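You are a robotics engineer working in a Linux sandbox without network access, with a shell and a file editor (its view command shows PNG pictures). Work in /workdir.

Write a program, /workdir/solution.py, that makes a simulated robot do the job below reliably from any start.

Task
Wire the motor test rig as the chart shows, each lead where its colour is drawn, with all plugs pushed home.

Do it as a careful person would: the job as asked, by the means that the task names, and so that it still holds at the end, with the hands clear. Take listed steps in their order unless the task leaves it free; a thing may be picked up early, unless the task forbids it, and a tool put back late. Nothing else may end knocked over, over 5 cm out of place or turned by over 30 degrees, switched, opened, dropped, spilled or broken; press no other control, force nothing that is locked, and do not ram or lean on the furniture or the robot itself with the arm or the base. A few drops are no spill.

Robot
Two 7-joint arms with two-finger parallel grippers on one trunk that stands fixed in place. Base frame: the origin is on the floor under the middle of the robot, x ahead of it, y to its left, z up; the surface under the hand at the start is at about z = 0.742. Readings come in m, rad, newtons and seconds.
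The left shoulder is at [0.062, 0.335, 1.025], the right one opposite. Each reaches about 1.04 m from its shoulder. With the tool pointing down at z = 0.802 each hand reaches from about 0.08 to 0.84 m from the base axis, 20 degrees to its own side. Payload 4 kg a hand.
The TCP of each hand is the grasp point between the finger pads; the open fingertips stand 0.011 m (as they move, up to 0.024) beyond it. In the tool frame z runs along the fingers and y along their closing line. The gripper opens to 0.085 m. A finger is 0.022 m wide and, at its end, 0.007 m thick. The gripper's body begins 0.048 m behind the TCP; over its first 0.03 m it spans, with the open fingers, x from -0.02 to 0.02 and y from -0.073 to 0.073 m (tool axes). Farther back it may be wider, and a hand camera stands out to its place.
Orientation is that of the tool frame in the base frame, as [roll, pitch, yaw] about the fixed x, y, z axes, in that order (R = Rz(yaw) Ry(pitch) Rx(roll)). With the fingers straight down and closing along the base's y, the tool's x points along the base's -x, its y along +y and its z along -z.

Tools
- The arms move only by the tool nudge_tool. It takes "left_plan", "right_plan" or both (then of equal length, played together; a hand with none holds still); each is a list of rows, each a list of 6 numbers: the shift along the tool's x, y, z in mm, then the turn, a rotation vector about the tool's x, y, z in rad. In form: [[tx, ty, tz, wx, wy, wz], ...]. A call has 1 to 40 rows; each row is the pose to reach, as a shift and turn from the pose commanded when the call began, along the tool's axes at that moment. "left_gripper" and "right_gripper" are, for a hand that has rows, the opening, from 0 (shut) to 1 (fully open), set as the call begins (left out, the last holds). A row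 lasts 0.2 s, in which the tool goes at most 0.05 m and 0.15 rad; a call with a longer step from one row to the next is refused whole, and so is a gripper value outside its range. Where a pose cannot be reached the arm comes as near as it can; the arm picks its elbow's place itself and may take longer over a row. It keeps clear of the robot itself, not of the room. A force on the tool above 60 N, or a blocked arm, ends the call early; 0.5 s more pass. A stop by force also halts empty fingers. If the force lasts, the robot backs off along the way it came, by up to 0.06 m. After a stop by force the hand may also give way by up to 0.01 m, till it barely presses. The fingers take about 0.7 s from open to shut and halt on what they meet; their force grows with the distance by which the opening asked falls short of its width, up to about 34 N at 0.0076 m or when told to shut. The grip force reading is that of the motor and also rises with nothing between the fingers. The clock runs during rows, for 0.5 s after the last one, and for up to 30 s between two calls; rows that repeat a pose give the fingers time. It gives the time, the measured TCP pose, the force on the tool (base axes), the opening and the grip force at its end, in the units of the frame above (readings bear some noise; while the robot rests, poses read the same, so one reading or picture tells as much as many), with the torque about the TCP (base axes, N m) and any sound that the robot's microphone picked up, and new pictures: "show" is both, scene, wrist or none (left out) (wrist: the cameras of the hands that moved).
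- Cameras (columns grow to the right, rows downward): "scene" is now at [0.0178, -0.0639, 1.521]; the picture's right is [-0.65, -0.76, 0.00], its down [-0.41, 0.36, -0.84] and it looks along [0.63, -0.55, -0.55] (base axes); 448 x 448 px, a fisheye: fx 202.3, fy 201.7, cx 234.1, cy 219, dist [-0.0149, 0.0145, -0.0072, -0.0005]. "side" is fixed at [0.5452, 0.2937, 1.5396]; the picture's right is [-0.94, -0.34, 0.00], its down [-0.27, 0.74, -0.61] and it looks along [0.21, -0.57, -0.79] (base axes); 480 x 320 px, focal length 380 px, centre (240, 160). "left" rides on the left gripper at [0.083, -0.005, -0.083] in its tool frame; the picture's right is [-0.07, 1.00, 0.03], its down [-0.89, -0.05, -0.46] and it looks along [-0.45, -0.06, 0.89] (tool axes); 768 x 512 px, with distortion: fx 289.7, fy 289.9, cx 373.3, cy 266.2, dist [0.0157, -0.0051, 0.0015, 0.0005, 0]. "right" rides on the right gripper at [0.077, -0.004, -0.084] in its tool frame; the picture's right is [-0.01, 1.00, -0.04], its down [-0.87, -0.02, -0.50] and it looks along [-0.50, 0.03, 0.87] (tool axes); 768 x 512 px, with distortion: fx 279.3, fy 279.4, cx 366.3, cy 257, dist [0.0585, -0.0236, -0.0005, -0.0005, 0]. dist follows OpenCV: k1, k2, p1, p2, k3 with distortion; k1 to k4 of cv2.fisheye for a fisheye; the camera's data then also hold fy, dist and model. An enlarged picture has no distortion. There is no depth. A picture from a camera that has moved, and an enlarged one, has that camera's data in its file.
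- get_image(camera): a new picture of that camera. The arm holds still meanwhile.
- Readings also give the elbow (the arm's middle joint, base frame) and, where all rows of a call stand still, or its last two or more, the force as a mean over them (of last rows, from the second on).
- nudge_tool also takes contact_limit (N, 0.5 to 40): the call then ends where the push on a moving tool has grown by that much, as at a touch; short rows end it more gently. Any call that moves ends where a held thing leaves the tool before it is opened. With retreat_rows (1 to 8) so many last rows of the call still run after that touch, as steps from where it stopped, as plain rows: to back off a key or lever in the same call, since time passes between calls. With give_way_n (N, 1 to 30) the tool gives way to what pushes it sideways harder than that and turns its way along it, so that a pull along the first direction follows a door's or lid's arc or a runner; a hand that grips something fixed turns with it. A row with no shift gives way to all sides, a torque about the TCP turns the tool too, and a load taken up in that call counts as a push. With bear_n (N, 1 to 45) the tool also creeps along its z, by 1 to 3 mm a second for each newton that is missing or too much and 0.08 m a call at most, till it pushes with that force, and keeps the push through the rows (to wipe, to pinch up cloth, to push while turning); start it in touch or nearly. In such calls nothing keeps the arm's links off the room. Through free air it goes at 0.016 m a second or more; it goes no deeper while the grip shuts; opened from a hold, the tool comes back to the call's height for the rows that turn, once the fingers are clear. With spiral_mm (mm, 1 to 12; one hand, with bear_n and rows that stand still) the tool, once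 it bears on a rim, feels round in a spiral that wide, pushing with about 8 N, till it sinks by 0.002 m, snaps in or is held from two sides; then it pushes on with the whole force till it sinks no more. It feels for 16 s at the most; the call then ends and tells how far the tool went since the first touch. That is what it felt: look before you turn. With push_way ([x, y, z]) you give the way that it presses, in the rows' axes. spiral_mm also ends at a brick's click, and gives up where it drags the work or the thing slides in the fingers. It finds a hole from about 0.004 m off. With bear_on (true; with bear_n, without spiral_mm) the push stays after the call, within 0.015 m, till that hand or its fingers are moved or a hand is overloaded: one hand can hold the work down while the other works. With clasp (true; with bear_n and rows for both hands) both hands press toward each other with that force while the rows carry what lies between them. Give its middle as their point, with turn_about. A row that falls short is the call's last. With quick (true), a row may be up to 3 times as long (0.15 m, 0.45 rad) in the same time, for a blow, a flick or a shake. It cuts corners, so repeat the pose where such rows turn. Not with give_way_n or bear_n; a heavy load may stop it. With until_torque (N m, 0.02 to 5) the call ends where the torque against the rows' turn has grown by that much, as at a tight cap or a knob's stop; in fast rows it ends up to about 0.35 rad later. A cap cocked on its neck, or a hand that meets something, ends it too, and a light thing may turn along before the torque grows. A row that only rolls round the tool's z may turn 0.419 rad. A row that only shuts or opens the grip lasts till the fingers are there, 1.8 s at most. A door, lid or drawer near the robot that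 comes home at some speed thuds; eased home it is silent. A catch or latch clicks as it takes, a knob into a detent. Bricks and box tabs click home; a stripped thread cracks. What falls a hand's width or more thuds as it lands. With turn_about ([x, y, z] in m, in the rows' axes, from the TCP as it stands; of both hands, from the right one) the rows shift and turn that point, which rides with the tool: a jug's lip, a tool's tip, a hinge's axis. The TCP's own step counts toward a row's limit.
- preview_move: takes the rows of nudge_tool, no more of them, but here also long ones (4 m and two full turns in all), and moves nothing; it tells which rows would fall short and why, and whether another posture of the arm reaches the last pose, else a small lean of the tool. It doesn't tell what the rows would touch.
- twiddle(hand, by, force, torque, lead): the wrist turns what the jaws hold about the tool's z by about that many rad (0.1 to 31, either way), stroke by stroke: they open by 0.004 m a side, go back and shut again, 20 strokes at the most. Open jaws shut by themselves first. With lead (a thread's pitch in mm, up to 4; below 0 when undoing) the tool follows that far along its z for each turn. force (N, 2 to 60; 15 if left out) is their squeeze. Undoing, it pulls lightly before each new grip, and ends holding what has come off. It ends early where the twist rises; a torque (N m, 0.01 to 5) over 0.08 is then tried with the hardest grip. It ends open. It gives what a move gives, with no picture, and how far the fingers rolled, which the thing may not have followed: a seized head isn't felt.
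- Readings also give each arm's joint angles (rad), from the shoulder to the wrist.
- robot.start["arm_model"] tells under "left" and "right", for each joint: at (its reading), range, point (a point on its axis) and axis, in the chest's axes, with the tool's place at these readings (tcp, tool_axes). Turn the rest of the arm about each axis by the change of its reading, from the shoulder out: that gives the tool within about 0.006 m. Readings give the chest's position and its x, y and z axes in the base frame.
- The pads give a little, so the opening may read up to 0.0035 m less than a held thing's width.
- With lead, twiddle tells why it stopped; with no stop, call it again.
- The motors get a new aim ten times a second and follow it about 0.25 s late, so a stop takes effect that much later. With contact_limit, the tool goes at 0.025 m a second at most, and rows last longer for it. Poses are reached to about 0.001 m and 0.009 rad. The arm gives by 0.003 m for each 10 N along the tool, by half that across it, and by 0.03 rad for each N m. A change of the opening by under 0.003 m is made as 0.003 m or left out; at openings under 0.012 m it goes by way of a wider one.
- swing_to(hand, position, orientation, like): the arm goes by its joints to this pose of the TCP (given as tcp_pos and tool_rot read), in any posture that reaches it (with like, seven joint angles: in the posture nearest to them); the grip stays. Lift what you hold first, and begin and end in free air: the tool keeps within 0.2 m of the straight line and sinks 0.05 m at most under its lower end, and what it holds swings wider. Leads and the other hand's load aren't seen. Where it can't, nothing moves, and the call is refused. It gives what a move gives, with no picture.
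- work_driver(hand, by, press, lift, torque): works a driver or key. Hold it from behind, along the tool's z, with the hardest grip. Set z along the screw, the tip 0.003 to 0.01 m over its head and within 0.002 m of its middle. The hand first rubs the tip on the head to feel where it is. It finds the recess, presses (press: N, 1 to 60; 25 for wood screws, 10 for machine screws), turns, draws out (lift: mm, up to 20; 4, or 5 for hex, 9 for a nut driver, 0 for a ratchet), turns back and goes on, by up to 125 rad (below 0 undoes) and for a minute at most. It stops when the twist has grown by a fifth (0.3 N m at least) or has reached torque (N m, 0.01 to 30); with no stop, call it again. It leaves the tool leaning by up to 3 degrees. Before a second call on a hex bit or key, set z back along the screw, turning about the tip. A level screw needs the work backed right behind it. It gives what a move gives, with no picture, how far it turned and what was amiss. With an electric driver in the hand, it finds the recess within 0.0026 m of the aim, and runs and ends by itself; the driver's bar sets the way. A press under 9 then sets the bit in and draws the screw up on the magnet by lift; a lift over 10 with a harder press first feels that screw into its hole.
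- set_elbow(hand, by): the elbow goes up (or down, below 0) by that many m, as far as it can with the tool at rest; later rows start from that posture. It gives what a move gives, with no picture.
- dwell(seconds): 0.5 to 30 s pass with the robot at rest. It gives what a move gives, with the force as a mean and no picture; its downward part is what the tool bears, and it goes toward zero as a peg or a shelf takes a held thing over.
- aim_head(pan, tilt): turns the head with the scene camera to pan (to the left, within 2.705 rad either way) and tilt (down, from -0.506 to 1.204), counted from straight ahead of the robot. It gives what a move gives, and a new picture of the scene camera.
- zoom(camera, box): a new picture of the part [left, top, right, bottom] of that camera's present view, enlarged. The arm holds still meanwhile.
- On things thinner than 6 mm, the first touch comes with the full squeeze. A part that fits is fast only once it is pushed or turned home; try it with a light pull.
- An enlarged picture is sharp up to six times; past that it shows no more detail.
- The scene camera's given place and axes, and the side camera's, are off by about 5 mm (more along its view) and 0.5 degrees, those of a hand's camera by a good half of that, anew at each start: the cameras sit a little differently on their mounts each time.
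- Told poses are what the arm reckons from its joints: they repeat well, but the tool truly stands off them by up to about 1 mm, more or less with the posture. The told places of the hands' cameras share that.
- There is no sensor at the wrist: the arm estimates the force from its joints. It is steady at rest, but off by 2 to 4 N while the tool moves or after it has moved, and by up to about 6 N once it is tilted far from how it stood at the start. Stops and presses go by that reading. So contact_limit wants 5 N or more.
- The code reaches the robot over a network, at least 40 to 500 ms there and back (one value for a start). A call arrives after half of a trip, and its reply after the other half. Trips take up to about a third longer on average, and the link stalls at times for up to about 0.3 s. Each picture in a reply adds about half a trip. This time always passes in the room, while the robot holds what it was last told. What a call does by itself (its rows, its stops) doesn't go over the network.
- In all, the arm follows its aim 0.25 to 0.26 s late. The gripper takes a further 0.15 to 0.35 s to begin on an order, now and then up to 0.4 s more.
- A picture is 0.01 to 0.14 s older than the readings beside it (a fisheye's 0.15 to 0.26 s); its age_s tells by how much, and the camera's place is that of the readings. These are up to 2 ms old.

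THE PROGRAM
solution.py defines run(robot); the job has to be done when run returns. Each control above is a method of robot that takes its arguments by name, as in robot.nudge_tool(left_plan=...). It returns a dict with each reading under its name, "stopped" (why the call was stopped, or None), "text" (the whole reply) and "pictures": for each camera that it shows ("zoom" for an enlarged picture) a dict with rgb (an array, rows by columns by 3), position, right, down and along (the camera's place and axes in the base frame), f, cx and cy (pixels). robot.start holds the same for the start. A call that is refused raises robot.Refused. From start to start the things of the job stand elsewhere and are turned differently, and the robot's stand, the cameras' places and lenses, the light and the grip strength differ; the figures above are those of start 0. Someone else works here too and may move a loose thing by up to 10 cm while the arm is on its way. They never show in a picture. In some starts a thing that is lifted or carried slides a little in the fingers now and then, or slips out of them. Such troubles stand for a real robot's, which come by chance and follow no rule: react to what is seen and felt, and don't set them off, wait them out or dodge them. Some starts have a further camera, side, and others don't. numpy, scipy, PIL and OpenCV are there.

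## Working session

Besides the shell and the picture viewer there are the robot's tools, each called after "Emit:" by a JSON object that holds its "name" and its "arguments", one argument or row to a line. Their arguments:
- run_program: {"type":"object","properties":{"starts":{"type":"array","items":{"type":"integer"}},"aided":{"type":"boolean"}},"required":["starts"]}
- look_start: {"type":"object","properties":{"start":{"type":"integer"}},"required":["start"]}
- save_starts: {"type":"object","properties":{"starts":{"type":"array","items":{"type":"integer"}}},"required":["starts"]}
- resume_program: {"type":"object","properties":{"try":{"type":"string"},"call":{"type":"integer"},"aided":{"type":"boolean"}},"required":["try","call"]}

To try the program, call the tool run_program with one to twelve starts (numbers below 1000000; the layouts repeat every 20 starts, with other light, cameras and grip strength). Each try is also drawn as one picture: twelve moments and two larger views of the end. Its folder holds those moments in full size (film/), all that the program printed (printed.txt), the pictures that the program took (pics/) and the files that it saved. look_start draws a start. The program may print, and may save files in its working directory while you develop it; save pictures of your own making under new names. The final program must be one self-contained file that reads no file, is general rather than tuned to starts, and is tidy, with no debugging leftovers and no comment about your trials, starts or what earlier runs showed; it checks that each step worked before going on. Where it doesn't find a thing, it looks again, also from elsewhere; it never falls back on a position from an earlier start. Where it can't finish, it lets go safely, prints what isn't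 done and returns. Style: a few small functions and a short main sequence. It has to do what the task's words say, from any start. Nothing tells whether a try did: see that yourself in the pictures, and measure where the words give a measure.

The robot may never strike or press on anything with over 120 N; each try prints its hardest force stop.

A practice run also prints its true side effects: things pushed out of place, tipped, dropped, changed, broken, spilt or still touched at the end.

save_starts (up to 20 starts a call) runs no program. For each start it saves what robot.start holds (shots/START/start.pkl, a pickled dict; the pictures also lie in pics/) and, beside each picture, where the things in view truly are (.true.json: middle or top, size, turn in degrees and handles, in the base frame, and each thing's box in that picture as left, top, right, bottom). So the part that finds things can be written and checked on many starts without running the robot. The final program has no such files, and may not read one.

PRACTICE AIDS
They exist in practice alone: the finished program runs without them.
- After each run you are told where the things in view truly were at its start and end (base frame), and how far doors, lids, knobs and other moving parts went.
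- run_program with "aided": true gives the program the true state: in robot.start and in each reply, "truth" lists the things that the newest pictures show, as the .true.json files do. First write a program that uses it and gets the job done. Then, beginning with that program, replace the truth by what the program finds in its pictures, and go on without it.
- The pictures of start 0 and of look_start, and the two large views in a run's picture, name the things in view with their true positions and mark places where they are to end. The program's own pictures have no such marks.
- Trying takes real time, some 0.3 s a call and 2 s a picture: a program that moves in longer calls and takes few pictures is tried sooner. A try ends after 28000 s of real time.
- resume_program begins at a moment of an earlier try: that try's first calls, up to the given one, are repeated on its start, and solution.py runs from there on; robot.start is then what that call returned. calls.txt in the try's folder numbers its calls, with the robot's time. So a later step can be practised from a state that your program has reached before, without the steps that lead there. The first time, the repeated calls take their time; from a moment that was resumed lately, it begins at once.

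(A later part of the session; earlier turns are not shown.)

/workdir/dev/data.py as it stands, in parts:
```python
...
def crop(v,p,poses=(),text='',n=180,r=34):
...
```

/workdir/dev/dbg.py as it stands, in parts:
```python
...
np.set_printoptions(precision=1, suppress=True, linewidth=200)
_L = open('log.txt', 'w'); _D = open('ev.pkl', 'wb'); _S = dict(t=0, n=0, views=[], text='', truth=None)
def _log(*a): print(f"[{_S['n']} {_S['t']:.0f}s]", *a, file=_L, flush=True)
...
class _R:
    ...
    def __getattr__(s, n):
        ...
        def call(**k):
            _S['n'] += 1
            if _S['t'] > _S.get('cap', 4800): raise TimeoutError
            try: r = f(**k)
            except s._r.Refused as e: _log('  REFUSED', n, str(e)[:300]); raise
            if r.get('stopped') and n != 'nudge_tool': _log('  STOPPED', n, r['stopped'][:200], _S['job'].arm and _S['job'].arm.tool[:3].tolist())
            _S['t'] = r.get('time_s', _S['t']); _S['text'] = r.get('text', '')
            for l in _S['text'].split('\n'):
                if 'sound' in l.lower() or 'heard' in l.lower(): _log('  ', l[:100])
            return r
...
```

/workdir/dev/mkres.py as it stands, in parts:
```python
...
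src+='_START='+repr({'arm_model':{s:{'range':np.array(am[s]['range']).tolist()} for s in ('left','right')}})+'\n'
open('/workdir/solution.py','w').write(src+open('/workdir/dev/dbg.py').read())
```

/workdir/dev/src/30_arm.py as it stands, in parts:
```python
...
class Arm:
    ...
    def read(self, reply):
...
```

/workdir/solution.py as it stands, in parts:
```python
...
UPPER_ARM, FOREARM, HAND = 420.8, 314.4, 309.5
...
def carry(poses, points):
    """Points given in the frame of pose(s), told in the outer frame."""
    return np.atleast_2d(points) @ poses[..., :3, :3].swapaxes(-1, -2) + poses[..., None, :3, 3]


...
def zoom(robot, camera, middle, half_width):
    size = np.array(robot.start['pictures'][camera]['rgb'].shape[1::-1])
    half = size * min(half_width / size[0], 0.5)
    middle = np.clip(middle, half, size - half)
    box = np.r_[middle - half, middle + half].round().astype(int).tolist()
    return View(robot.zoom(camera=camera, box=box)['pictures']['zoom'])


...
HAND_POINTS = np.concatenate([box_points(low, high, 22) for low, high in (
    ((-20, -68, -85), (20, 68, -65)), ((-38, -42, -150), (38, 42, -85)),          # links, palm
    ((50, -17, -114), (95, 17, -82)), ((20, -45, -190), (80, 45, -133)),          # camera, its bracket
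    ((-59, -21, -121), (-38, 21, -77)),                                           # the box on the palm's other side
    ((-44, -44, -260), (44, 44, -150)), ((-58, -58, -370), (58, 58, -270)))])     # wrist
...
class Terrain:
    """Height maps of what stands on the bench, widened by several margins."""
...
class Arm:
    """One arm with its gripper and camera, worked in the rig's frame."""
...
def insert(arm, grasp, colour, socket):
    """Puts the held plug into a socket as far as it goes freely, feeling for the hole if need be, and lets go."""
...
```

```bash
cd /workdir; cat > dev/t90.py <<'E'
import sys,glob,os,json,pickle,numpy as np
sys.path.insert(0,'/workdir')
import solution as S
from solution import *
np.set_printoptions(precision=2,suppress=True,linewidth=200)
st=pickle.load(open('shots/702/start.pkl','rb'))
tr=json.load(open('shots/702/pics/000_scene.true.json'))
for t in (tr if isinstance(tr,list) else tr.get('things',tr)): print(str(t)[:230])
E
python3 dev/t90.py | head -40
```

```text
{'name': 'black lead', 'centre': [0.865, -0.175, 0.737], 'corners': [[0.87, -0.248, 0.737], [0.848, -0.11, 0.742], [0.827, -0.113, 0.738], [0.853, -0.252, 0.739]], 'top_z': 0.743}
{'name': 'black plug', 'centre': [0.867, -0.233, 0.737], 'size': [0.012, 0.02, 0.048], 'yaw': -108.0, 'tilt': 90, 'foot_top_z': [0.731, 0.743]}
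{'name': 'black plug', 'centre': [0.828, -0.137, 0.737], 'size': [0.012, 0.02, 0.048], 'yaw': 90.0, 'tilt': 90, 'foot_top_z': [0.731, 0.743]}
{'name': 'red lead', 'centre': [0.779, -0.262, 0.735], 'corners': [[0.794, -0.43, 0.737], [0.764, -0.089, 0.737], [0.764, -0.089, 0.737], [0.789, -0.43, 0.737]], 'top_z': 0.738}
{'name': 'red plug', 'centre': [0.761, -0.08, 0.737], 'size': [0.012, 0.02, 0.048], 'yaw': -84.0, 'tilt': 90, 'foot_top_z': [0.731, 0.743]}
{'name': 'red plug', 'centre': [0.779, -0.431, 0.737], 'size': [0.012, 0.02, 0.048], 'yaw': 17.0, 'tilt': 90, 'foot_top_z': [0.731, 0.743]}
{'name': 'orange lead', 'centre': [0.685, -0.439, 0.75], 'corners': [[0.718, -0.383, 0.755], [0.665, -0.338, 0.744], [0.604, -0.535, 0.738], [0.608, -0.537, 0.738]], 'top_z': 0.758}
{'name': 'orange plug', 'centre': [0.67, -0.353, 0.741], 'size': [0.012, 0.02, 0.048], 'yaw': -119.0, 'tilt': 100, 'foot_top_z': [0.731, 0.751]}
{'name': 'orange plug', 'centre': [0.618, -0.539, 0.738], 'size': [0.012, 0.02, 0.048], 'yaw': 67.0, 'tilt': 82, 'foot_top_z': [0.728, 0.747]}
{'name': 'yellow lead', 'centre': [0.748, -0.567, 0.75], 'corners': [[0.727, -0.629, 0.733], [0.805, -0.533, 0.752], [0.694, -0.522, 0.737], [0.703, -0.633, 0.737]], 'top_z': 0.783}
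{'name': 'yellow plug', 'centre': [0.696, -0.512, 0.737], 'size': [0.012, 0.02, 0.048], 'yaw': -115.0, 'tilt': 90, 'foot_top_z': [0.731, 0.743]}
{'name': 'yellow plug', 'centre': [0.696, -0.61, 0.737], 'size': [0.012, 0.02, 0.048], 'yaw': 97.0, 'tilt': 90, 'foot_top_z': [0.731, 0.743]}
{'name': 'blue lead', 'centre': [0.691, -0.391, 0.743], 'corners': [[0.739, -0.235, 0.737], [0.734, -0.235, 0.737], [0.62, -0.532, 0.745], [0.62, -0.532, 0.745]], 'top_z': 0.756}
{'name': 'blue plug', 'centre': [0.749, -0.234, 0.737], 'size': [0.012, 0.02, 0.048], 'yaw': 21.0, 'tilt': 90, 'foot_top_z': [0.731, 0.743]}
{'name': 'blue plug', 'centre': [0.622, -0.519, 0.751], 'size': [0.012, 0.02, 0.048], 'yaw': 150.0, 'tilt': 49, 'foot_top_z': [0.727, 0.775]}
{'name': 'knurled nut', 'centre': [0.586, 0.127, 0.738], 'size': [0.028, 0.028, 0.015], 'yaw': -142.0, 'tilt': 0, 'foot_top_z': [0.731, 0.746]}
```

```bash
cd /workdir; cat > dev/t90.py <<'E'
import sys,glob,os,json,pickle,numpy as np
sys.path.insert(0,'/workdir')
import solution as S
from solution import *
np.set_printoptions(precision=2,suppress=True,linewidth=200)
st=pickle.load(open('shots/702/start.pkl','rb'))
class R: start=st
arms=[Arm(R,s,Terrain()) for s in ('left','right')]
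fs=sorted(glob.glob('runs/041_start702/pics/*zoom.json'), key=lambda f:int(os.path.basename(f).split('_')[0]))
calls=[l.split() for l in open('runs/041_start702/calls.txt')]
zs=[c for c in calls if c[3]=='zoom']
for f,c in list(zip(fs,zs))[2:]:
    j=json.load(open(f))
    cam=np.eye(4); cam[:3,:3]=np.column_stack([j['right'],j['down'],j['along']]); cam[:3,3]=1000*np.array(j['position'])
    t=cam@np.linalg.inv(arms[1].lens.camera)
    w=t[:3,3]-HAND*t[:3,2]
    if t[2,3]-731<140: print(os.path.basename(f),c[0],c[1],(t[:3,3]-[0,0,731]).round(),t[:3,2],'wrist',(w-[0,0,731]).round(), 'low', round(carry(t,HAND_POINTS)[:,2].min()-731))
print([ (c[0],c[1]) for c in calls if c[3]=='swing_to'])
E
python3 dev/t90.py | head -80; sed -n '/^def zoom/,/^$/p' solution.py
```

```text
033_zoom.json 27 46.2 [ 457. -159.  131.] [ 0.55 -0.06 -0.83] wrist [ 287. -139.  389.] low 162
139_zoom.json 113 238.9 [ 694. -139.  111.] [ 0.66  0.08 -0.75] wrist [ 491. -162.  343.] low 128
142_zoom.json 116 244.5 [734. -94. 137.] [ 0.38 -0.25 -0.89] wrist [617. -17. 413.] low 174
156_zoom.json 128 274.6 [ 800. -143.  125.] [ 0.51  0.04 -0.86] wrist [ 643. -157.  391.] low 147
164_zoom.json 135 291.4 [ 607. -147.  109.] [ 0.16  0.84 -0.52] wrist [ 557. -406.  271.] low 99
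206_zoom.json 173 362.4 [ 664. -135.  106.] [ 0.67  0.01 -0.74] wrist [ 455. -137.  335.] low 121
235_zoom.json 200 420.1 [ 712. -195.  117.] [ 0.65  0.06 -0.76] wrist [ 510. -214.  351.] low 134
238_zoom.json 202 422.8 [ 754. -134.  137.] [ 0.36 -0.36 -0.86] wrist [644. -22. 404.] low 164
265_zoom.json 227 475.5 [ 691. -137.  112.] [ 0.66  0.09 -0.74] wrist [ 487. -166.  343.] low 128
267_zoom.json 229 479.5 [744. -66. 137.] [ 0.3  -0.38 -0.87] wrist [651.  53. 407.] low 163
281_zoom.json 242 512.7 [ 797. -128.  127.] [ 0.42 -0.16 -0.89] wrist [666. -79. 404.] low 158
286_zoom.json 246 529.2 [ 568. -352.  112.] [ 0.21  0.86 -0.46] wrist [ 504. -620.  254.] low 95
354_zoom.json 311 631.9 [ 607. -286.  139.] [ 0.23 -0.43 -0.87] wrist [ 537. -152.  409.] low 163
418_zoom.json 372 752.9 [ 633. -476.  100.] [ 0.72 -0.12 -0.68] wrist [ 410. -439.  311.] low 109
433_zoom.json 386 780.3 [ 766. -507.  126.] [ 0.21  0.4  -0.89] wrist [ 700. -631.  401.] low 155
439_zoom.json 392 796.1 [ 560. -391.  108.] [ 0.22  0.93 -0.28] wrist [ 492. -680.  196.] low 74
461_zoom.json 413 844.4 [ 611. -427.  102.] [ 0.68 -0.18 -0.72] wrist [ 402. -372.  324.] low 115
475_zoom.json 426 871.7 [ 714. -402.  126.] [ 0.31 -0.28 -0.91] wrist [ 617. -314.  406.] low 160
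479_zoom.json 430 881.2 [ 562. -389.  109.] [ 0.18  0.92 -0.33] wrist [ 505. -675.  213.] low 79
621_zoom.json 567 1116.3 [ 579. -424.  101.] [ 0.68 -0.16 -0.71] wrist [ 367. -376.  321.] low 113
636_zoom.json 582 1141.3 [ 584. -428.  116.] [ 0.61 -0.09 -0.79] wrist [ 395. -399.  360.] low 140
658_zoom.json 603 1180.2 [ 574. -427.  105.] [ 0.69 -0.1  -0.72] wrist [ 361. -397.  327.] low 118
688_zoom.json 632 1234.7 [ 632. -457.  116.] [ 0.64 -0.09 -0.77] wrist [ 436. -430.  354.] low 137
703_zoom.json 647 1266.7 [ 749. -453.  125.] [ 0.17 -0.63 -0.76] wrist [ 698. -257.  360.] low 124
708_zoom.json 652 1283.2 [ 572. -285.  111.] [ 0.45  0.67 -0.59] wrist [ 432. -492.  293.] low 109
733_zoom.json 676 1320.9 [ 625. -242.  110.] [ 0.66  0.07 -0.74] wrist [ 420. -265.  340.] low 125
735_zoom.json 678 1324.1 [ 696. -162.  136.] [ 0.18 -0.46 -0.87] wrist [641. -21. 406.] low 159
745_zoom.json 688 1344.4 [ 765. -262.  125.] [ 0.07  0.25 -0.97] wrist [ 742. -339.  424.] low 173
758_zoom.json 699 1376.3 [ 541. -473.  114.] [ 0.38  0.89 -0.25] wrist [ 422. -749.  191.] low 76
823_zoom.json 763 1476.5 [ 608. -427.  113.] [ 0.63 -0.15 -0.76] wrist [ 414. -380.  350.] low 133
836_zoom.json 776 1503.4 [ 720. -466.  126.] [-0.03  0.25 -0.97] wrist [ 730. -544.  425.] low 172
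842_zoom.json 781 1517.7 [ 518. -576.  108.] [ 0.48  0.86 -0.18] wrist [ 370. -843.  162.] low 63
865_zoom.json 804 1554.1 [ 651. -390.  107.] [ 0.64 -0.14 -0.75] wrist [ 452. -345.  340.] low 126
878_zoom.json 817 1579.5 [ 775. -408.  126.] [ 0.08 -0.54 -0.84] wrist [ 749. -242.  386.] low 143
882_zoom.json 821 1594.4 [ 590. -186.  104.] [ 0.47  0.71 -0.53] wrist [ 444. -404.  268.] low 95
888_zoom.json 826 1617.7 [ 588. -182.  100.] [ 0.46  0.72 -0.52] wrist [ 445. -405.  261.] low 89
920_zoom.json 858 1668.1 [641. -75. 109.] [ 0.67  0.09 -0.74] wrist [ 433. -103.  337.] low 124
922_zoom.json 860 1671.2 [687. -15. 135.] [ 0.35 -0.33 -0.88] wrist [580.  86. 408.] low 166
952_zoom.json 889 1738.4 [ 623. -337.  103.] [ 0.71 -0.01 -0.7 ] wrist [ 402. -333.  319.] low 112
965_zoom.json 902 1763.1 [ 756. -361.  125.] [ 0.03 -0.01 -1.  ] wrist [ 747. -359.  434.] low 188
971_zoom.json 907 1780.7 [ 575. -237.  100.] [0.86 0.51 0.01] wrist [ 309. -396.   97.] low 38
1229_zoom.json 1162 2090.2 [ 622. -332.  112.] [ 0.71 -0.1  -0.7 ] wrist [ 403. -301.  329.] low 123
1257_zoom.json 1190 2130.0 [ 626. -335.  111.] [ 0.7  -0.1  -0.71] wrist [ 409. -306.  331.] low 123
1268_zoom.json 1201 2153.3 [ 754. -381.  125.] [ 0.25  0.84 -0.48] wrist [ 676. -641.  275.] low 108
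1352_zoom.json 1283 2299.2 [ 585. -357.  103.] [ 0.68 -0.09 -0.73] wrist [ 375. -330.  329.] low 118
1365_zoom.json 1296 2325.0 [ 709. -399.  125.] [ 0.28  0.53 -0.8 ] wrist [ 621. -564.  372.] low 135
1370_zoom.json 1301 2338.9 [ 590. -186.  105.] [ 0.46  0.7  -0.54] wrist [ 446. -402.  274.] low 97
1375_zoom.json 1306 2361.9 [ 590. -182.  101.] [ 0.47  0.7  -0.54] wrist [ 444. -398.  268.] low 93
1462_zoom.json 1392 2530.8 [ 615. -364.  116.] [ 0.7  -0.11 -0.7 ] wrist [ 398. -329.  334.] low 128
1475_zoom.json 1404 2552.8 [ 757. -420.  125.] [ 0.04  0.29 -0.96] wrist [ 744. -509.  421.] low 176
1480_zoom.json 1409 2567.9 [ 608. -184.  117.] [-0.21  0.91 -0.37] wrist [ 674. -465.  230.] low 90
1485_zoom.json 1414 2591.4 [ 608. -182.  114.] [-0.19  0.91 -0.36] wrist [ 668. -464.  227.] low 87
1506_zoom.json 1435 2637.4 [ 642. -197.  112.] [ 0.66  0.   -0.75] wrist [ 438. -197.  344.] low 129
1508_zoom.json 1437 2640.5 [ 700. -133.  135.] [ 0.26 -0.43 -0.86] wrist [619.   1. 402.] low 158
1520_zoom.json 1449 2664.1 [ 745. -199.  125.] [ 0.48 -0.27 -0.83] wrist [ 595. -115.  382.] low 141
1525_zoom.json 1454 2677.4 [ 590. -184.  108.] [ 0.46  0.71 -0.53] wrist [ 448. -405.  273.] low 99
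1557_zoom.json 1485 2731.9 [ 587. -471.  110.] [ 0.6  -0.2  -0.77] wrist [ 400. -409.  349.] low 130
1569_zoom.json 1497 2755.3 [ 720. -516.  125.] [-0.06 -0.11 -0.99] wrist [ 738. -482.  432.] low 180
1574_zoom.json 1502 2767.6 [ 517. -525.  102.] [ 0.96  0.28 -0.  ] wrist [ 220. -612.  103.] low 43
1605_zoom.json 1532 2828.1 [ 573. -565.   96.] [ 0.69 -0.2  -0.7 ] wrist [ 359. -503.  312.] low 106
1630_zoom.json 1557 2874.1 [ 613. -403.  113.] [ 0.64 -0.07 -0.76] wrist [ 414. -381.  349.] low 132
1644_zoom.json 1571 2901.7 [ 718. -428.  125.] [ 0.15  0.08 -0.99] wrist [ 672. -453.  430.] low 179
1648_zoom.json 1575 2912.4 [ 538. -423.  105.] [ 0.88  0.45 -0.14] wrist [ 265. -562.  148.] low 57
1653_zoom.json 1580 2935.4 [ 540. -423.  103.] [ 0.88  0.45 -0.14] wrist [ 268. -563.  148.] low 56
[('23', '41.9'), ('32', '57.9'), ('35', '65.5'), ('41', '79.6'), ('65', '129.0'), ('69', '138.6'), ('73', '146.0'), ('101', '203.4'), ('115', '244.4'), ('133', '289.5'), ('144', '316.4'), ('181', '383.3'), ('208', '438.8'), ('234', '496.6'), ('364', '735.6'), ('369', '749.9'), ('390', '794.2'), ('403', '823.1'), ('639', '1251.7'), ('650', '1281.3'), ('691', '1357.6'), ('881', '1722.3'), ('886', '1735.3'), ('1125', '2012.8'), ('1140', '2040.1'), ('1204', '2161.5'), ('1214', '2182.9'), ('1247', '2234.6'), ('1264', '2263.6'), ('1270', '2276.8'), ('1273', '2286.8'), ('1334', '2424.4'), ('1368', '2475.2'), ('1425', '2617.5'), ('1452', '2675.5'), ('1512', '2801.6')]
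def zoom(robot, camera, middle, half_width):
    size = np.array(robot.start['pictures'][camera]['rgb'].shape[1::-1])
    half = size * min(half_width / size[0], 0.5)
    middle = np.clip(middle, half, size - half)
    box = np.r_[middle - half, middle + half].round().astype(int).tolist()
    return View(robot.zoom(camera=camera, box=box)['pictures']['zoom'])
```

```bash
cd /workdir; cmp solution.py dev/old/solution041.py && echo same; python3 -c "
from PIL import Image
im=Image.new('RGB',(1800,600))
for i,f in enumerate(['06_1000s','07_1367s','08_1682s']):
    a=Image.open('runs/041_start702/film/%s.png'%f)
    im.paste(a.crop((240,130,500,390)).resize((600,600),Image.BICUBIC),(600*i,0))
im.save('view/a.png')
"; sed -n 685,705p runs/041_start702/calls.txt
```

```text
same
685 1339.2 s nudge_tool
686 1340.8 s nudge_tool
687 1344.3 s nudge_tool
688 1344.4 s zoom
689 1349.7 s nudge_tool
690 1353.1 s nudge_tool
691 1357.6 s swing_to
692 1358.8 s nudge_tool
693 1363.5 s nudge_tool
694 1366.9 s nudge_tool
695 1368.1 s nudge_tool
696 1371.8 s nudge_tool
697 1374.5 s nudge_tool
698 1376.3 s nudge_tool
699 1376.3 s zoom
700 1377.9 s nudge_tool
701 1380.8 s nudge_tool
702 1383.8 s nudge_tool
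703 1385.4 s nudge_tool
704 1386.8 s nudge_tool
705 1388.2 s nudge_tool
```

View /workdir/view/a.png

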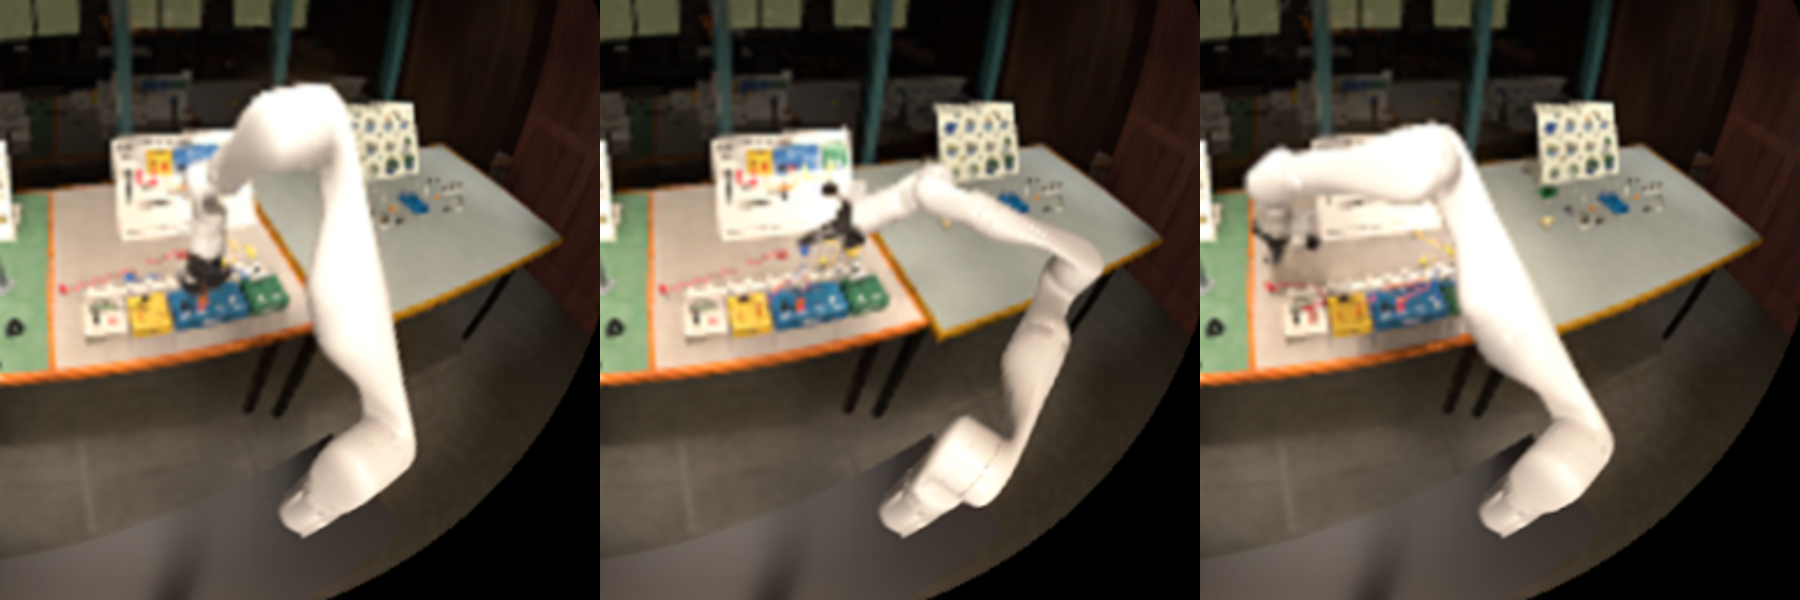

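```bash
cd /workdir; python3 - <<'E'
s=open('dev/dbg.py').read()
if 'joints.txt' not in s:
    s=s.replace("""            _S['t'] = r.get('time_s', _S['t']); _S['text'] = r.get('text', '')
""","""            _S['t'] = r.get('time_s', _S['t']); _S['text'] = r.get('text', '')
            if 'left_elbow' in r: print(_S['n'], _S['t'], n, int(bool(r.get('stopped'))), *[v for side in ('left', 'right') for key in ('_tcp_pos', '_tool_rot', '_elbow', '_wrist_force', '_joint angles') for v in r[side + key]], '/'.join(f.name for f in _tb.extract_stack()[-10:-1] if f.name not in ('new', '<lambda>', '_swing', 'play')), file=_J, flush=True)
""").replace("_L = open('log.txt', 'w');","_L = open('log.txt', 'w'); _J = open('joints.txt', 'w');")
    open('dev/dbg.py','w').write(s)
E
grep -n "joints.txt\|left_elbow" dev/dbg.py | cut -c1-160; cat dev/build.sh; python3 -c "
import pickle; st=pickle.load(open('shots/702/start.pkl','rb')); print([k for k in st])"; grep -h "STOPPED\|blocked" runs/03[5-9]_*/log.txt | cut -c1-260 | head -30
```

```text
6:_L = open('log.txt', 'w'); _J = open('joints.txt', 'w'); _D = open('ev.pkl', 'wb'); _S = dict(t=0, n=0, views=[], text='', truth=None)
72:            if 'left_elbow' in r: print(_S['n'], _S['t'], n, int(bool(r.get('stopped'))), *[v for side in ('left', 'right') for key in ('_tcp_pos', '_tool_ro
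cd /workdir; cat dev/src/*.py $@ > solution.py; python3 -c "import solution"
['stopped', 'text', 'time_s', 'left_tcp_pos', 'left_tool_rot', 'left_wrist_force', 'left_ft_torque', 'left_width', 'left_grasp_force', 'left_joint angles', 'left_elbow', 'right_tcp_pos', 'right_tool_rot', 'right_wrist_force', 'right_ft_torque', 'right_width', 'right_grasp_force', 'right_joint angles', 'right_elbow', 'chest position', 'chest axes', 'head pan, tilt', 'pictures', 'arm_model']
[1288 2614s]   STOPPED twiddle the grip shut on nothing [[0.0025578523900567857, 0.9999902751383696, 0.0035926341086484595, 179.58242189215775], [0.9999967286902246, -0.002557835882769729, -9.189457802969053e-06, -0.1493717515862727], [1.3552527156068814e-20, 
[242 542s]   play {} the arm was blocked (hand on something outside)  at [-148.8 -128.5  207.8] d [  9.5 -40.5  11.2] F [-0.6  0.3 -6.5] w 37.2
[243 544s]   play {} the arm was blocked (hand on something outside)  at [-147.8 -136.7  218.8] d [ -4.  -23.6  36.2] F [ 0.2  1.2 -6.1] w 37.2
[681 1427s]   STOPPED swing_to stopped (right hand): the arm was blocked (hand on something outside); the commanded pose is now the measured one [[-0.05307673946934779, 0.9965393680692897, 0.06396989616502326, 151.9837397686791], [0.7439499356599396, -0.003271
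[723 1419s]   STOPPED swing_to stopped (right hand): the held thing left the tool; the commanded pose is now the measured one [[-0.27263157010226124, -0.015170285600753607, -0.9619989030234743, 237.20081375909507], [-0.018746517631683526, 0.9997696235535548, -
[450 1032s]   play {} the arm was blocked  at [ 89.7  74.3 158.7] d [  7.9  -9.2 -19.4] F [ 3.8 -5.7 -5.2] w 1.5
[495 1098s]   play {} the arm was blocked  at [ 96.  106.8 137. ] d [  8.4 -19.7 -88.4] F [ 4.7 -4.5 -2. ] w 1.5
[497 1102s]   play {} the arm was blocked  at [ 39.6  28.9 142.6] d [ 41.8 -20.7 -53.6] F [ 7.9 -4.9 -6.1] w 1.2
[998 2192s]   STOPPED swing_to stopped (right hand): the force on the tool passed its limit at 70 N (the readings are from after the stop); the commanded pose is now the measured one [[-0.02958870141275233, 0.999036853241135, 0.032401768697980726, -7.314203718
[1169 2289s]   STOPPED twiddle the twist at the wrist rose to the torque asked for [[0.0019108234076104609, 0.9999825569232725, -0.0055887926333272825, 178.8870181451956], [0.9999961743723015, -0.001899612125136128, 0.002010650276845124, -0.36522122005749225],
[1292 2513s]   STOPPED twiddle the grip shut on nothing [[0.002910824281551745, 0.9999893099964005, 0.0035926306412127807, 180.8793019144269], [0.999995763542027, -0.0029108054963348576, -1.0457560808105844e-05, -0.16321779717145546], [0.0, 0.00359264586130598
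[1715 3708s]   STOPPED twiddle the grip shut on nothing [[-0.008778269112978913, 0.9999602709708099, -0.0015486998947762804, 27.314937741039273], [0.9999489697978156, 0.008770404784536471, -0.0050137610835201026, -0.6392152872823544], [-0.004999979166692709, -
[1195 2374s]   STOPPED twiddle it has come off its thread and is still held [[-0.003007913319181916, 0.9999941887170457, -0.0016046774137442102, 180.0265408859129], [0.9999874761929759, 0.00301430413362277, 0.003995175564676147, -0.5201208904697978], [0.003999
[1320 2768s]   STOPPED twiddle the twist at the wrist rose to the torque asked for [[0.0008048833733138436, 0.999999594747052, -0.00040332181692120077, -179.65420708594442], [0.999987176103318, -0.0008028566448338005, 0.005000305002681776, -0.8451455810263724]
[1359 2840s]   STOPPED twiddle the twist at the wrist rose to the torque asked for [[0.0028048211239677465, 0.9999959023065039, 0.0005730171586610045, -179.75023996345493], [0.9999715664851627, -0.002800740826209386, -0.007001576396337836, -1.1464389371381003]
[1398 2913s]   STOPPED twiddle the twist at the wrist rose to the torque asked for [[0.0008048869953219243, 0.9999932109355938, -0.003595864241926427, -179.26083926939623], [0.9999916760864853, -0.0008192587804909977, -0.003997070526357454, -0.3399112186716593
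[1437 2988s]   STOPPED twiddle the twist at the wrist rose to the torque asked for [[0.0008048918246744814, 0.9999932282857416, 0.0035910349221449445, -179.6423318347223], [0.9999976760745417, -0.0007977029554173884, -0.00200287680874678, -1.745067232287397], 
[1510 3123s]   play {'contact_limit': 40} the arm was blocked  at [-181.3   -1.4   82.5] d [  0.1   0.1 -43.8] F [-0.3  3.5 -1.5] w 12.0
[1557 3193s]   STOPPED twiddle the twist at the wrist rose to the torque asked for [[0.003804836779711063, 0.9999914628389241, -0.0016116657062185795, -179.35555267454876], [0.9999802615179024, -0.003812842688795784, -0.004993876772418368, -0.7411958693677434]
[1597 3270s]   STOPPED twiddle the twist at the wrist rose to the torque asked for [[0.0028048842337104877, 0.999995893994957, 0.0005870414488095544, -179.5476184295698], [0.99999406629728, -0.0028037040492386346, -0.0020016527759504246, -1.343782581591313], [
[1635 3343s]   STOPPED twiddle the grip shut on nothing [[0.003804867218699552, 0.9999914749585453, -0.001604056009334781, -179.45422449677528], [0.9999882614373269, -0.0038096574320330675, -0.0029939101193125436, -0.8425066363103042], [-0.0029999955000020256,
[1673 3418s]   STOPPED twiddle the twist at the wrist rose to the torque asked for [[0.002804821123967738, 0.9999744643519388, 0.006572946258434659, -179.6502486688704], [0.999971566485163, -0.0027586812067040235, -0.0070182547124715555, -1.145119464780123], [
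[1713 3504s]   play {'contact_limit': 40} the arm was blocked  at [-179.9   -0.4   82.8] d [  0.2  -0.5 -44.6] F [-0.9  2.  -1.6] w 12.0
[1761 3577s]   STOPPED twiddle the twist at the wrist rose to the torque asked for [[0.0008048918246744797, 0.9999779340056163, -0.0065942134490152154, -179.35291372983272], [0.9999976760745419, -0.0008180611415560183, -0.001994648210781386, -0.941178458537024
[1801 3654s]   STOPPED twiddle the twist at the wrist rose to the torque asked for [[0.005804625825099061, 0.9999819666068569, 0.0015403831061804475, -179.755517852887], [0.9999426526086417, -0.005790520116991216, -0.00900896058198427, -0.7464737587997661], [-
[1839 3726s]   STOPPED twiddle the grip shut on nothing [[-0.0021950158146391862, 0.999975729103747, 0.006612345196937828, -179.45422449677528], [0.9999570911256892, 0.0022543895215036865, -0.008985189777376435, -0.8425066363103042], [-0.008999878500492076, 0.
[1878 3805s]   STOPPED twiddle the twist at the wrist rose to the torque asked for [[0.0028047762462164298, 0.9999948382256758, 0.0015674030156673168, -179.44894660734326], [0.9999555667214344, -0.002790552659766494, -0.009004298899305237, -1.2424718146486384]
[1917 3885s]   play {'contact_limit': 40} the arm was blocked  at [-178.1   -7.7   67.5] d [  0.5  -1.7 -44.5] F [-1.4  4.5 -2.9] w 16.5
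[2005 4028s]   STOPPED twiddle the twist at the wrist rose to the torque asked for [[0.005804860920379442, 0.9999766981886796, -0.0035925853311615566, -179.35687214690677], [0.999983151652914, -0.005804823458285929, 2.0854809561058023e-05, -0.6412045747832735]
[2043 4101s]   STOPPED twiddle the twist at the wrist rose to the torque asked for [[-0.0011949532238098972, 0.9999835400892619, 0.005611741025860071, -179.34631636804266], [0.999871288682389, 0.001284565613276638, -0.015992371925533374, -1.4411349314597146], 
```

```bash
cd /workdir; sh dev/build.sh dev/dbg.py; wc -l solution.py
```

```text
1498 solution.py
```

Emit:
{"name": "run_program", "arguments": {
  "starts": [702,722,710,711,712,713]
}}

```text
start 702: the program ran to its end; ended at 373 s after 174 calls; force stops 0; side effects: none; picture: runs/043_start702/film.png
truly, at the start (base frame, m): black lead middle [0.865, -0.175, 0.737]; black plug middle [0.867, -0.233, 0.737], turned -108.0 degrees; black plug middle [0.828, -0.137, 0.737], turned 90.0 degrees; red lead middle [0.779, -0.262, 0.735]; red plug middle [0.761, -0.08, 0.737], turned -84.0 degrees; red plug middle [0.779, -0.431, 0.737], turned 17.0 degrees; orange lead middle [0.685, -0.439, 0.75]; orange plug middle [0.67, -0.353, 0.741], turned -119.0 degrees; orange plug middle [0.618, -0.539, 0.738], turned 67.0 degrees; yellow lead middle [0.748, -0.567, 0.75]; yellow plug middle [0.696, -0.512, 0.737], turned -115.0 degrees; yellow plug middle [0.696, -0.61, 0.737], turned 97.0 degrees; blue lead middle [0.691, -0.391, 0.743]; blue plug middle [0.749, -0.234, 0.737], turned 21.0 degrees; blue plug middle [0.622, -0.519, 0.751], turned 150.0 degrees; knurled nut middle [0.586, 0.127, 0.738], turned -142.0 degrees
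truly, at the end (base frame, m): black lead middle [0.711, -0.131, 0.758]; black plug middle [0.778, -0.157, 0.737], turned -52.0 degrees; black plug middle [0.614, -0.127, 0.777], turned -111.0 degrees; red lead middle [0.778, -0.262, 0.734]; red plug middle [0.761, -0.08, 0.737], turned -87.0 degrees; red plug middle [0.779, -0.431, 0.737], turned 27.0 degrees; orange lead middle [0.685, -0.439, 0.75]; orange plug middle [0.67, -0.353, 0.741], turned -119.0 degrees; orange plug middle [0.618, -0.539, 0.738], turned 67.0 degrees; yellow lead middle [0.748, -0.567, 0.75]; yellow plug middle [0.696, -0.512, 0.737], turned -115.0 degrees; yellow plug middle [0.696, -0.61, 0.737], turned 97.0 degrees; blue lead middle [0.691, -0.391, 0.743]; blue plug middle [0.749, -0.234, 0.737], turned 21.0 degrees; blue plug middle [0.622, -0.519, 0.751], turned 150.0 degrees
  ~~~~~~~~~^^^^^^^^
  File "solution.py", line 1377, in wire
    self.try_plug(colour)
    ~~~~~~~~~~~~~^^^^^^^^
  File "solution.py", line 1368, in try_plug
    self.attempt(self.push_home, self.disturbed.pop())
    ~~~~~~~~~~~~^^^^^^^^^^^^^^^^^^^^^^^^^^^^^^^^^^^^^^
  File "solution.py", line 1358, in attempt
    step(*arguments)
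    ~~~~^^^^^^^^^^^^
  File "solution.py", line 1329, in push_home
    proud = press(self.arm, socket, firm=turns > 1)
  File "solution.py", line 1424, in new
    after(r, *a, **k)
    ~~~~~^^^^^^^^^^^^
TypeError: <lambda>() got an unexpected keyword argument 'firm'

sim 373 real 390 cpu 42

start 722: the program ran to its end; ended at 390 s after 178 calls; force stops 0; side effects: none; picture: runs/043_start722/film.png
truly, at the start (base frame, m): black lead middle [0.865, -0.175, 0.737]; black plug middle [0.867, -0.233, 0.737], turned -108.0 degrees; black plug middle [0.828, -0.137, 0.737], turned 91.0 degrees; red lead middle [0.778, -0.262, 0.735]; red plug middle [0.759, -0.079, 0.737], turned -84.0 degrees; red plug middle [0.779, -0.431, 0.737], turned 19.0 degrees; orange lead middle [0.687, -0.439, 0.742]; orange plug middle [0.672, -0.353, 0.741], turned -115.0 degrees; orange plug middle [0.62, -0.54, 0.737], turned 67.0 degrees; yellow lead middle [0.747, -0.567, 0.75]; yellow plug middle [0.696, -0.512, 0.737], turned -116.0 degrees; yellow plug middle [0.696, -0.61, 0.737], turned 97.0 degrees; blue lead middle [0.694, -0.391, 0.741]; blue plug middle [0.749, -0.233, 0.737], turned 128.0 degrees; blue plug middle [0.629, -0.523, 0.746], turned 162.0 degrees; crossbar middle [0.682, 0.264, 0.741], turned -102.0 degrees
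truly, at the end (base frame, m): black lead middle [0.712, -0.146, 0.755]; black plug middle [0.782, -0.159, 0.737], turned -27.0 degrees; black plug middle [0.615, -0.125, 0.777], turned -90.0 degrees; red lead middle [0.775, -0.262, 0.735]; red plug middle [0.758, -0.08, 0.737], turned -92.0 degrees; red plug middle [0.779, -0.431, 0.737], turned 13.0 degrees; orange lead middle [0.687, -0.439, 0.742]; orange plug middle [0.672, -0.353, 0.741], turned -115.0 degrees; orange plug middle [0.62, -0.54, 0.737], turned 67.0 degrees; yellow lead middle [0.747, -0.567, 0.75]; yellow plug middle [0.696, -0.512, 0.737], turned -116.0 degrees; yellow plug middle [0.696, -0.61, 0.737], turned 97.0 degrees; blue lead middle [0.694, -0.391, 0.741]; blue plug middle [0.749, -0.233, 0.737], turned 128.0 degrees; blue plug middle [0.629, -0.523, 0.746], turned 162.0 degrees
  ~~~~~~~~~^^^^^^^^
  File "solution.py", line 1377, in wire
    self.try_plug(colour)
    ~~~~~~~~~~~~~^^^^^^^^
  File "solution.py", line 1368, in try_plug
    self.attempt(self.push_home, self.disturbed.pop())
    ~~~~~~~~~~~~^^^^^^^^^^^^^^^^^^^^^^^^^^^^^^^^^^^^^^
  File "solution.py", line 1358, in attempt
    step(*arguments)
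    ~~~~^^^^^^^^^^^^
  File "solution.py", line 1329, in push_home
    proud = press(self.arm, socket, firm=turns > 1)
  File "solution.py", line 1424, in new
    after(r, *a, **k)
    ~~~~~^^^^^^^^^^^^
TypeError: <lambda>() got an unexpected keyword argument 'firm'

sim 390 real 380 cpu 41

start 710: the program ran to its end; ended at 357 s after 160 calls; force stops 0; side effects: none; picture: runs/043_start710/film.png
truly, at the start (base frame, m): black lead middle [0.776, -0.178, 0.763]; black plug middle [0.792, -0.134, 0.755], turned 130.0 degrees; black plug middle [0.665, -0.176, 0.757], turned -11.0 degrees; red lead middle [0.714, -0.265, 0.752]; red plug middle [0.765, -0.118, 0.755], turned 76.0 degrees; red plug middle [0.617, -0.399, 0.757], turned -11.0 degrees; orange lead middle [0.652, -0.327, 0.785]; orange plug middle [0.647, -0.212, 0.758], turned 162.0 degrees; orange plug middle [0.63, -0.356, 0.755], turned -178.0 degrees; yellow lead middle [0.728, -0.472, 0.756]; yellow plug middle [0.649, -0.42, 0.757], turned 138.0 degrees; yellow plug middle [0.643, -0.499, 0.777], turned -101.0 degrees; blue lead middle [0.762, -0.483, 0.755]; blue plug middle [0.767, -0.343, 0.755], turned -10.0 degrees; blue plug middle [0.685, -0.636, 0.755], turned 62.0 degrees; knurled nut middle [0.566, 0.057, 0.756], turned -61.0 degrees
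truly, at the end (base frame, m): black lead middle [0.776, -0.178, 0.763]; black plug middle [0.792, -0.134, 0.755], turned 130.0 degrees; black plug middle [0.665, -0.176, 0.757], turned -11.0 degrees; red lead middle [0.714, -0.265, 0.752]; red plug middle [0.765, -0.118, 0.755], turned 76.0 degrees; red plug middle [0.617, -0.399, 0.757], turned -11.0 degrees; orange lead middle [0.652, -0.327, 0.785]; orange plug middle [0.647, -0.212, 0.758], turned 162.0 degrees; orange plug middle [0.63, -0.356, 0.755], turned -178.0 degrees; yellow lead middle [0.635, -0.485, 0.773]; yellow plug middle [0.649, -0.42, 0.757], turned 91.0 degrees; yellow plug middle [0.532, -0.426, 0.795], turned -103.0 degrees; blue lead middle [0.759, -0.489, 0.754]; blue plug middle [0.766, -0.346, 0.755], turned -18.0 degrees; blue plug middle [0.681, -0.641, 0.755], turned -84.0 degrees
  ~~~~~~~~~^^^^^^^^
  File "solution.py", line 1377, in wire
    self.try_plug(colour)
    ~~~~~~~~~~~~~^^^^^^^^
  File "solution.py", line 1368, in try_plug
    self.attempt(self.push_home, self.disturbed.pop())
    ~~~~~~~~~~~~^^^^^^^^^^^^^^^^^^^^^^^^^^^^^^^^^^^^^^
  File "solution.py", line 1358, in attempt
    step(*arguments)
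    ~~~~^^^^^^^^^^^^
  File "solution.py", line 1329, in push_home
    proud = press(self.arm, socket, firm=turns > 1)
  File "solution.py", line 1424, in new
    after(r, *a, **k)
    ~~~~~^^^^^^^^^^^^
TypeError: <lambda>() got an unexpected keyword argument 'firm'

sim 357 real 360 cpu 43

start 711: the program ran to its end; ended at 369 s after 189 calls; force stops 0; side effects: none; picture: runs/043_start711/film.png
truly, at the start (base frame, m): black lead middle [0.856, 0.053, 0.757]; black plug middle [0.762, 0.028, 0.752], turned 50.0 degrees; black plug middle [0.813, 0.001, 0.754], turned -84.0 degrees; red lead middle [0.736, -0.133, 0.755]; red plug middle [0.699, -0.189, 0.756], turned 148.0 degrees; red plug middle [0.705, -0.05, 0.754], turned -2.0 degrees; orange lead middle [0.737, -0.369, 0.751]; orange plug middle [0.71, -0.344, 0.752], turned -168.0 degrees; orange plug middle [0.691, -0.478, 0.756], turned 153.0 degrees; yellow lead middle [0.77, -0.409, 0.758]; yellow plug middle [0.781, -0.558, 0.752], turned 125.0 degrees; yellow plug middle [0.708, -0.295, 0.754], turned -79.0 degrees; blue lead middle [0.808, -0.544, 0.753]; blue plug middle [0.71, -0.533, 0.752], turned 49.0 degrees; blue plug middle [0.747, -0.577, 0.752], turned 142.0 degrees; black detector middle [0.677, 0.12, 0.758], turned -46.0 degrees
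truly, at the end (base frame, m): black lead middle [0.856, 0.053, 0.757]; black plug middle [0.762, 0.028, 0.752], turned 50.0 degrees; black plug middle [0.813, 0.001, 0.754], turned -84.0 degrees; red lead middle [0.684, -0.118, 0.791]; red plug middle [0.622, -0.158, 0.792], turned -135.0 degrees; red plug middle [0.714, -0.041, 0.753], turned 100.0 degrees; orange lead middle [0.737, -0.369, 0.751]; orange plug middle [0.71, -0.344, 0.752], turned -168.0 degrees; orange plug middle [0.691, -0.478, 0.756], turned 153.0 degrees; yellow lead middle [0.77, -0.409, 0.758]; yellow plug middle [0.781, -0.558, 0.752], turned 125.0 degrees; yellow plug middle [0.708, -0.295, 0.754], turned -79.0 degrees; blue lead middle [0.808, -0.544, 0.753]; blue plug middle [0.71, -0.533, 0.752], turned 49.0 degrees; blue plug middle [0.747, -0.577, 0.752], turned 142.0 degrees
  ~~~~~~~~~^^^^^^^^
  File "solution.py", line 1377, in wire
    self.try_plug(colour)
    ~~~~~~~~~~~~~^^^^^^^^
  File "solution.py", line 1368, in try_plug
    self.attempt(self.push_home, self.disturbed.pop())
    ~~~~~~~~~~~~^^^^^^^^^^^^^^^^^^^^^^^^^^^^^^^^^^^^^^
  File "solution.py", line 1358, in attempt
    step(*arguments)
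    ~~~~^^^^^^^^^^^^
  File "solution.py", line 1329, in push_home
    proud = press(self.arm, socket, firm=turns > 1)
  File "solution.py", line 1424, in new
    after(r, *a, **k)
    ~~~~~^^^^^^^^^^^^
TypeError: <lambda>() got an unexpected keyword argument 'firm'

sim 369 real 369 cpu 53

start 712: the program ran to its end; ended at 339 s after 163 calls; force stops 0; side effects: none; picture: runs/043_start712/film.png
truly, at the start (base frame, m): black lead middle [0.843, -0.056, 0.745]; black plug middle [0.784, -0.003, 0.743], turned 96.0 degrees; black plug middle [0.775, -0.165, 0.743], turned -88.0 degrees; red lead middle [0.715, -0.189, 0.746]; red plug middle [0.696, -0.33, 0.743], turned -39.0 degrees; red plug middle [0.725, -0.146, 0.765], turned -91.0 degrees; orange lead middle [0.725, -0.139, 0.752]; orange plug middle [0.76, -0.273, 0.744], turned -150.0 degrees; orange plug middle [0.688, -0.029, 0.745], turned -1.0 degrees; yellow lead middle [0.781, -0.508, 0.746]; yellow plug middle [0.701, -0.493, 0.744], turned 178.0 degrees; yellow plug middle [0.705, -0.544, 0.744], turned 115.0 degrees; blue lead middle [0.678, -0.411, 0.745]; blue plug middle [0.64, -0.5, 0.745], turned 119.0 degrees; blue plug middle [0.693, -0.292, 0.743], turned 154.0 degrees; knurled nut middle [0.557, 0.159, 0.745], turned -92.0 degrees
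truly, at the end (base frame, m): black lead middle [0.843, -0.056, 0.745]; black plug middle [0.784, -0.003, 0.743], turned 96.0 degrees; black plug middle [0.775, -0.165, 0.743], turned -88.0 degrees; red lead middle [0.681, -0.177, 0.757]; red plug middle [0.696, -0.33, 0.744], turned 157.0 degrees; red plug middle [0.604, -0.105, 0.783], turned -89.0 degrees; orange lead middle [0.716, -0.141, 0.746]; orange plug middle [0.759, -0.271, 0.744], turned -142.0 degrees; orange plug middle [0.689, -0.031, 0.745], turned -1.0 degrees; yellow lead middle [0.781, -0.508, 0.746]; yellow plug middle [0.701, -0.493, 0.744], turned 178.0 degrees; yellow plug middle [0.705, -0.544, 0.744], turned 115.0 degrees; blue lead middle [0.678, -0.411, 0.745]; blue plug middle [0.64, -0.499, 0.745], turned 119.0 degrees; blue plug middle [0.693, -0.291, 0.743], turned 164.0 degrees
  ~~~~~~~~~^^^^^^^^
  File "solution.py", line 1377, in wire
    self.try_plug(colour)
    ~~~~~~~~~~~~~^^^^^^^^
  File "solution.py", line 1368, in try_plug
    self.attempt(self.push_home, self.disturbed.pop())
    ~~~~~~~~~~~~^^^^^^^^^^^^^^^^^^^^^^^^^^^^^^^^^^^^^^
  File "solution.py", line 1358, in attempt
    step(*arguments)
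    ~~~~^^^^^^^^^^^^
  File "solution.py", line 1329, in push_home
    proud = press(self.arm, socket, firm=turns > 1)
  File "solution.py", line 1424, in new
    after(r, *a, **k)
    ~~~~~^^^^^^^^^^^^
TypeError: <lambda>() got an unexpected keyword argument 'firm'

sim 339 real 338 cpu 45

start 713: the program ran to its end; ended at 433 s after 199 calls; force stops 0; side effects: none; picture: runs/043_start713/film.png
truly, at the start (base frame, m): black lead middle [0.726, -0.197, 0.748]; black plug middle [0.692, -0.09, 0.746], turned -149.0 degrees; black plug middle [0.785, -0.151, 0.746], turned 121.0 degrees; red lead middle [0.696, 0.028, 0.759]; red plug middle [0.688, 0.029, 0.747], turned -10.0 degrees; red plug middle [0.689, 0.073, 0.749], turned -145.0 degrees; orange lead middle [0.765, -0.041, 0.752]; orange plug middle [0.751, 0.06, 0.746], turned 55.0 degrees; orange plug middle [0.688, -0.181, 0.75], turned -172.0 degrees; yellow lead middle [0.719, -0.419, 0.753]; yellow plug middle [0.676, -0.47, 0.746], turned 174.0 degrees; yellow plug middle [0.766, -0.497, 0.746], turned -70.0 degrees; blue lead middle [0.783, -0.408, 0.747]; blue plug middle [0.818, -0.454, 0.746], turned -175.0 degrees; blue plug middle [0.725, -0.361, 0.749], turned -179.0 degrees; knurled nut middle [0.619, 0.196, 0.748], turned -133.0 degrees
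truly, at the end (base frame, m): black lead middle [0.726, -0.197, 0.748]; black plug middle [0.692, -0.09, 0.746], turned -150.0 degrees; black plug middle [0.785, -0.151, 0.746], turned 118.0 degrees; red lead middle [0.696, 0.028, 0.759]; red plug middle [0.688, 0.029, 0.747], turned -10.0 degrees; red plug middle [0.689, 0.073, 0.749], turned -145.0 degrees; orange lead middle [0.731, -0.126, 0.76]; orange plug middle [0.756, -0.027, 0.747], turned 26.0 degrees; orange plug middle [0.61, -0.231, 0.786], turned -85.0 degrees; yellow lead middle [0.719, -0.419, 0.753]; yellow plug middle [0.676, -0.47, 0.746], turned 174.0 degrees; yellow plug middle [0.766, -0.497, 0.746], turned -70.0 degrees; blue lead middle [0.783, -0.408, 0.747]; blue plug middle [0.818, -0.454, 0.746], turned -175.0 degrees; blue plug middle [0.725, -0.361, 0.749], turned -179.0 degrees
  ~~~~~~~~~^^^^^^^^
  File "solution.py", line 1377, in wire
    self.try_plug(colour)
    ~~~~~~~~~~~~~^^^^^^^^
  File "solution.py", line 1368, in try_plug
    self.attempt(self.push_home, self.disturbed.pop())
    ~~~~~~~~~~~~^^^^^^^^^^^^^^^^^^^^^^^^^^^^^^^^^^^^^^
  File "solution.py", line 1358, in attempt
    step(*arguments)
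    ~~~~^^^^^^^^^^^^
  File "solution.py", line 1329, in push_home
    proud = press(self.arm, socket, firm=turns > 1)
  File "solution.py", line 1424, in new
    after(r, *a, **k)
    ~~~~~^^^^^^^^^^^^
TypeError: <lambda>() got an unexpected keyword argument 'firm'

sim 432 real 469 cpu 57
```

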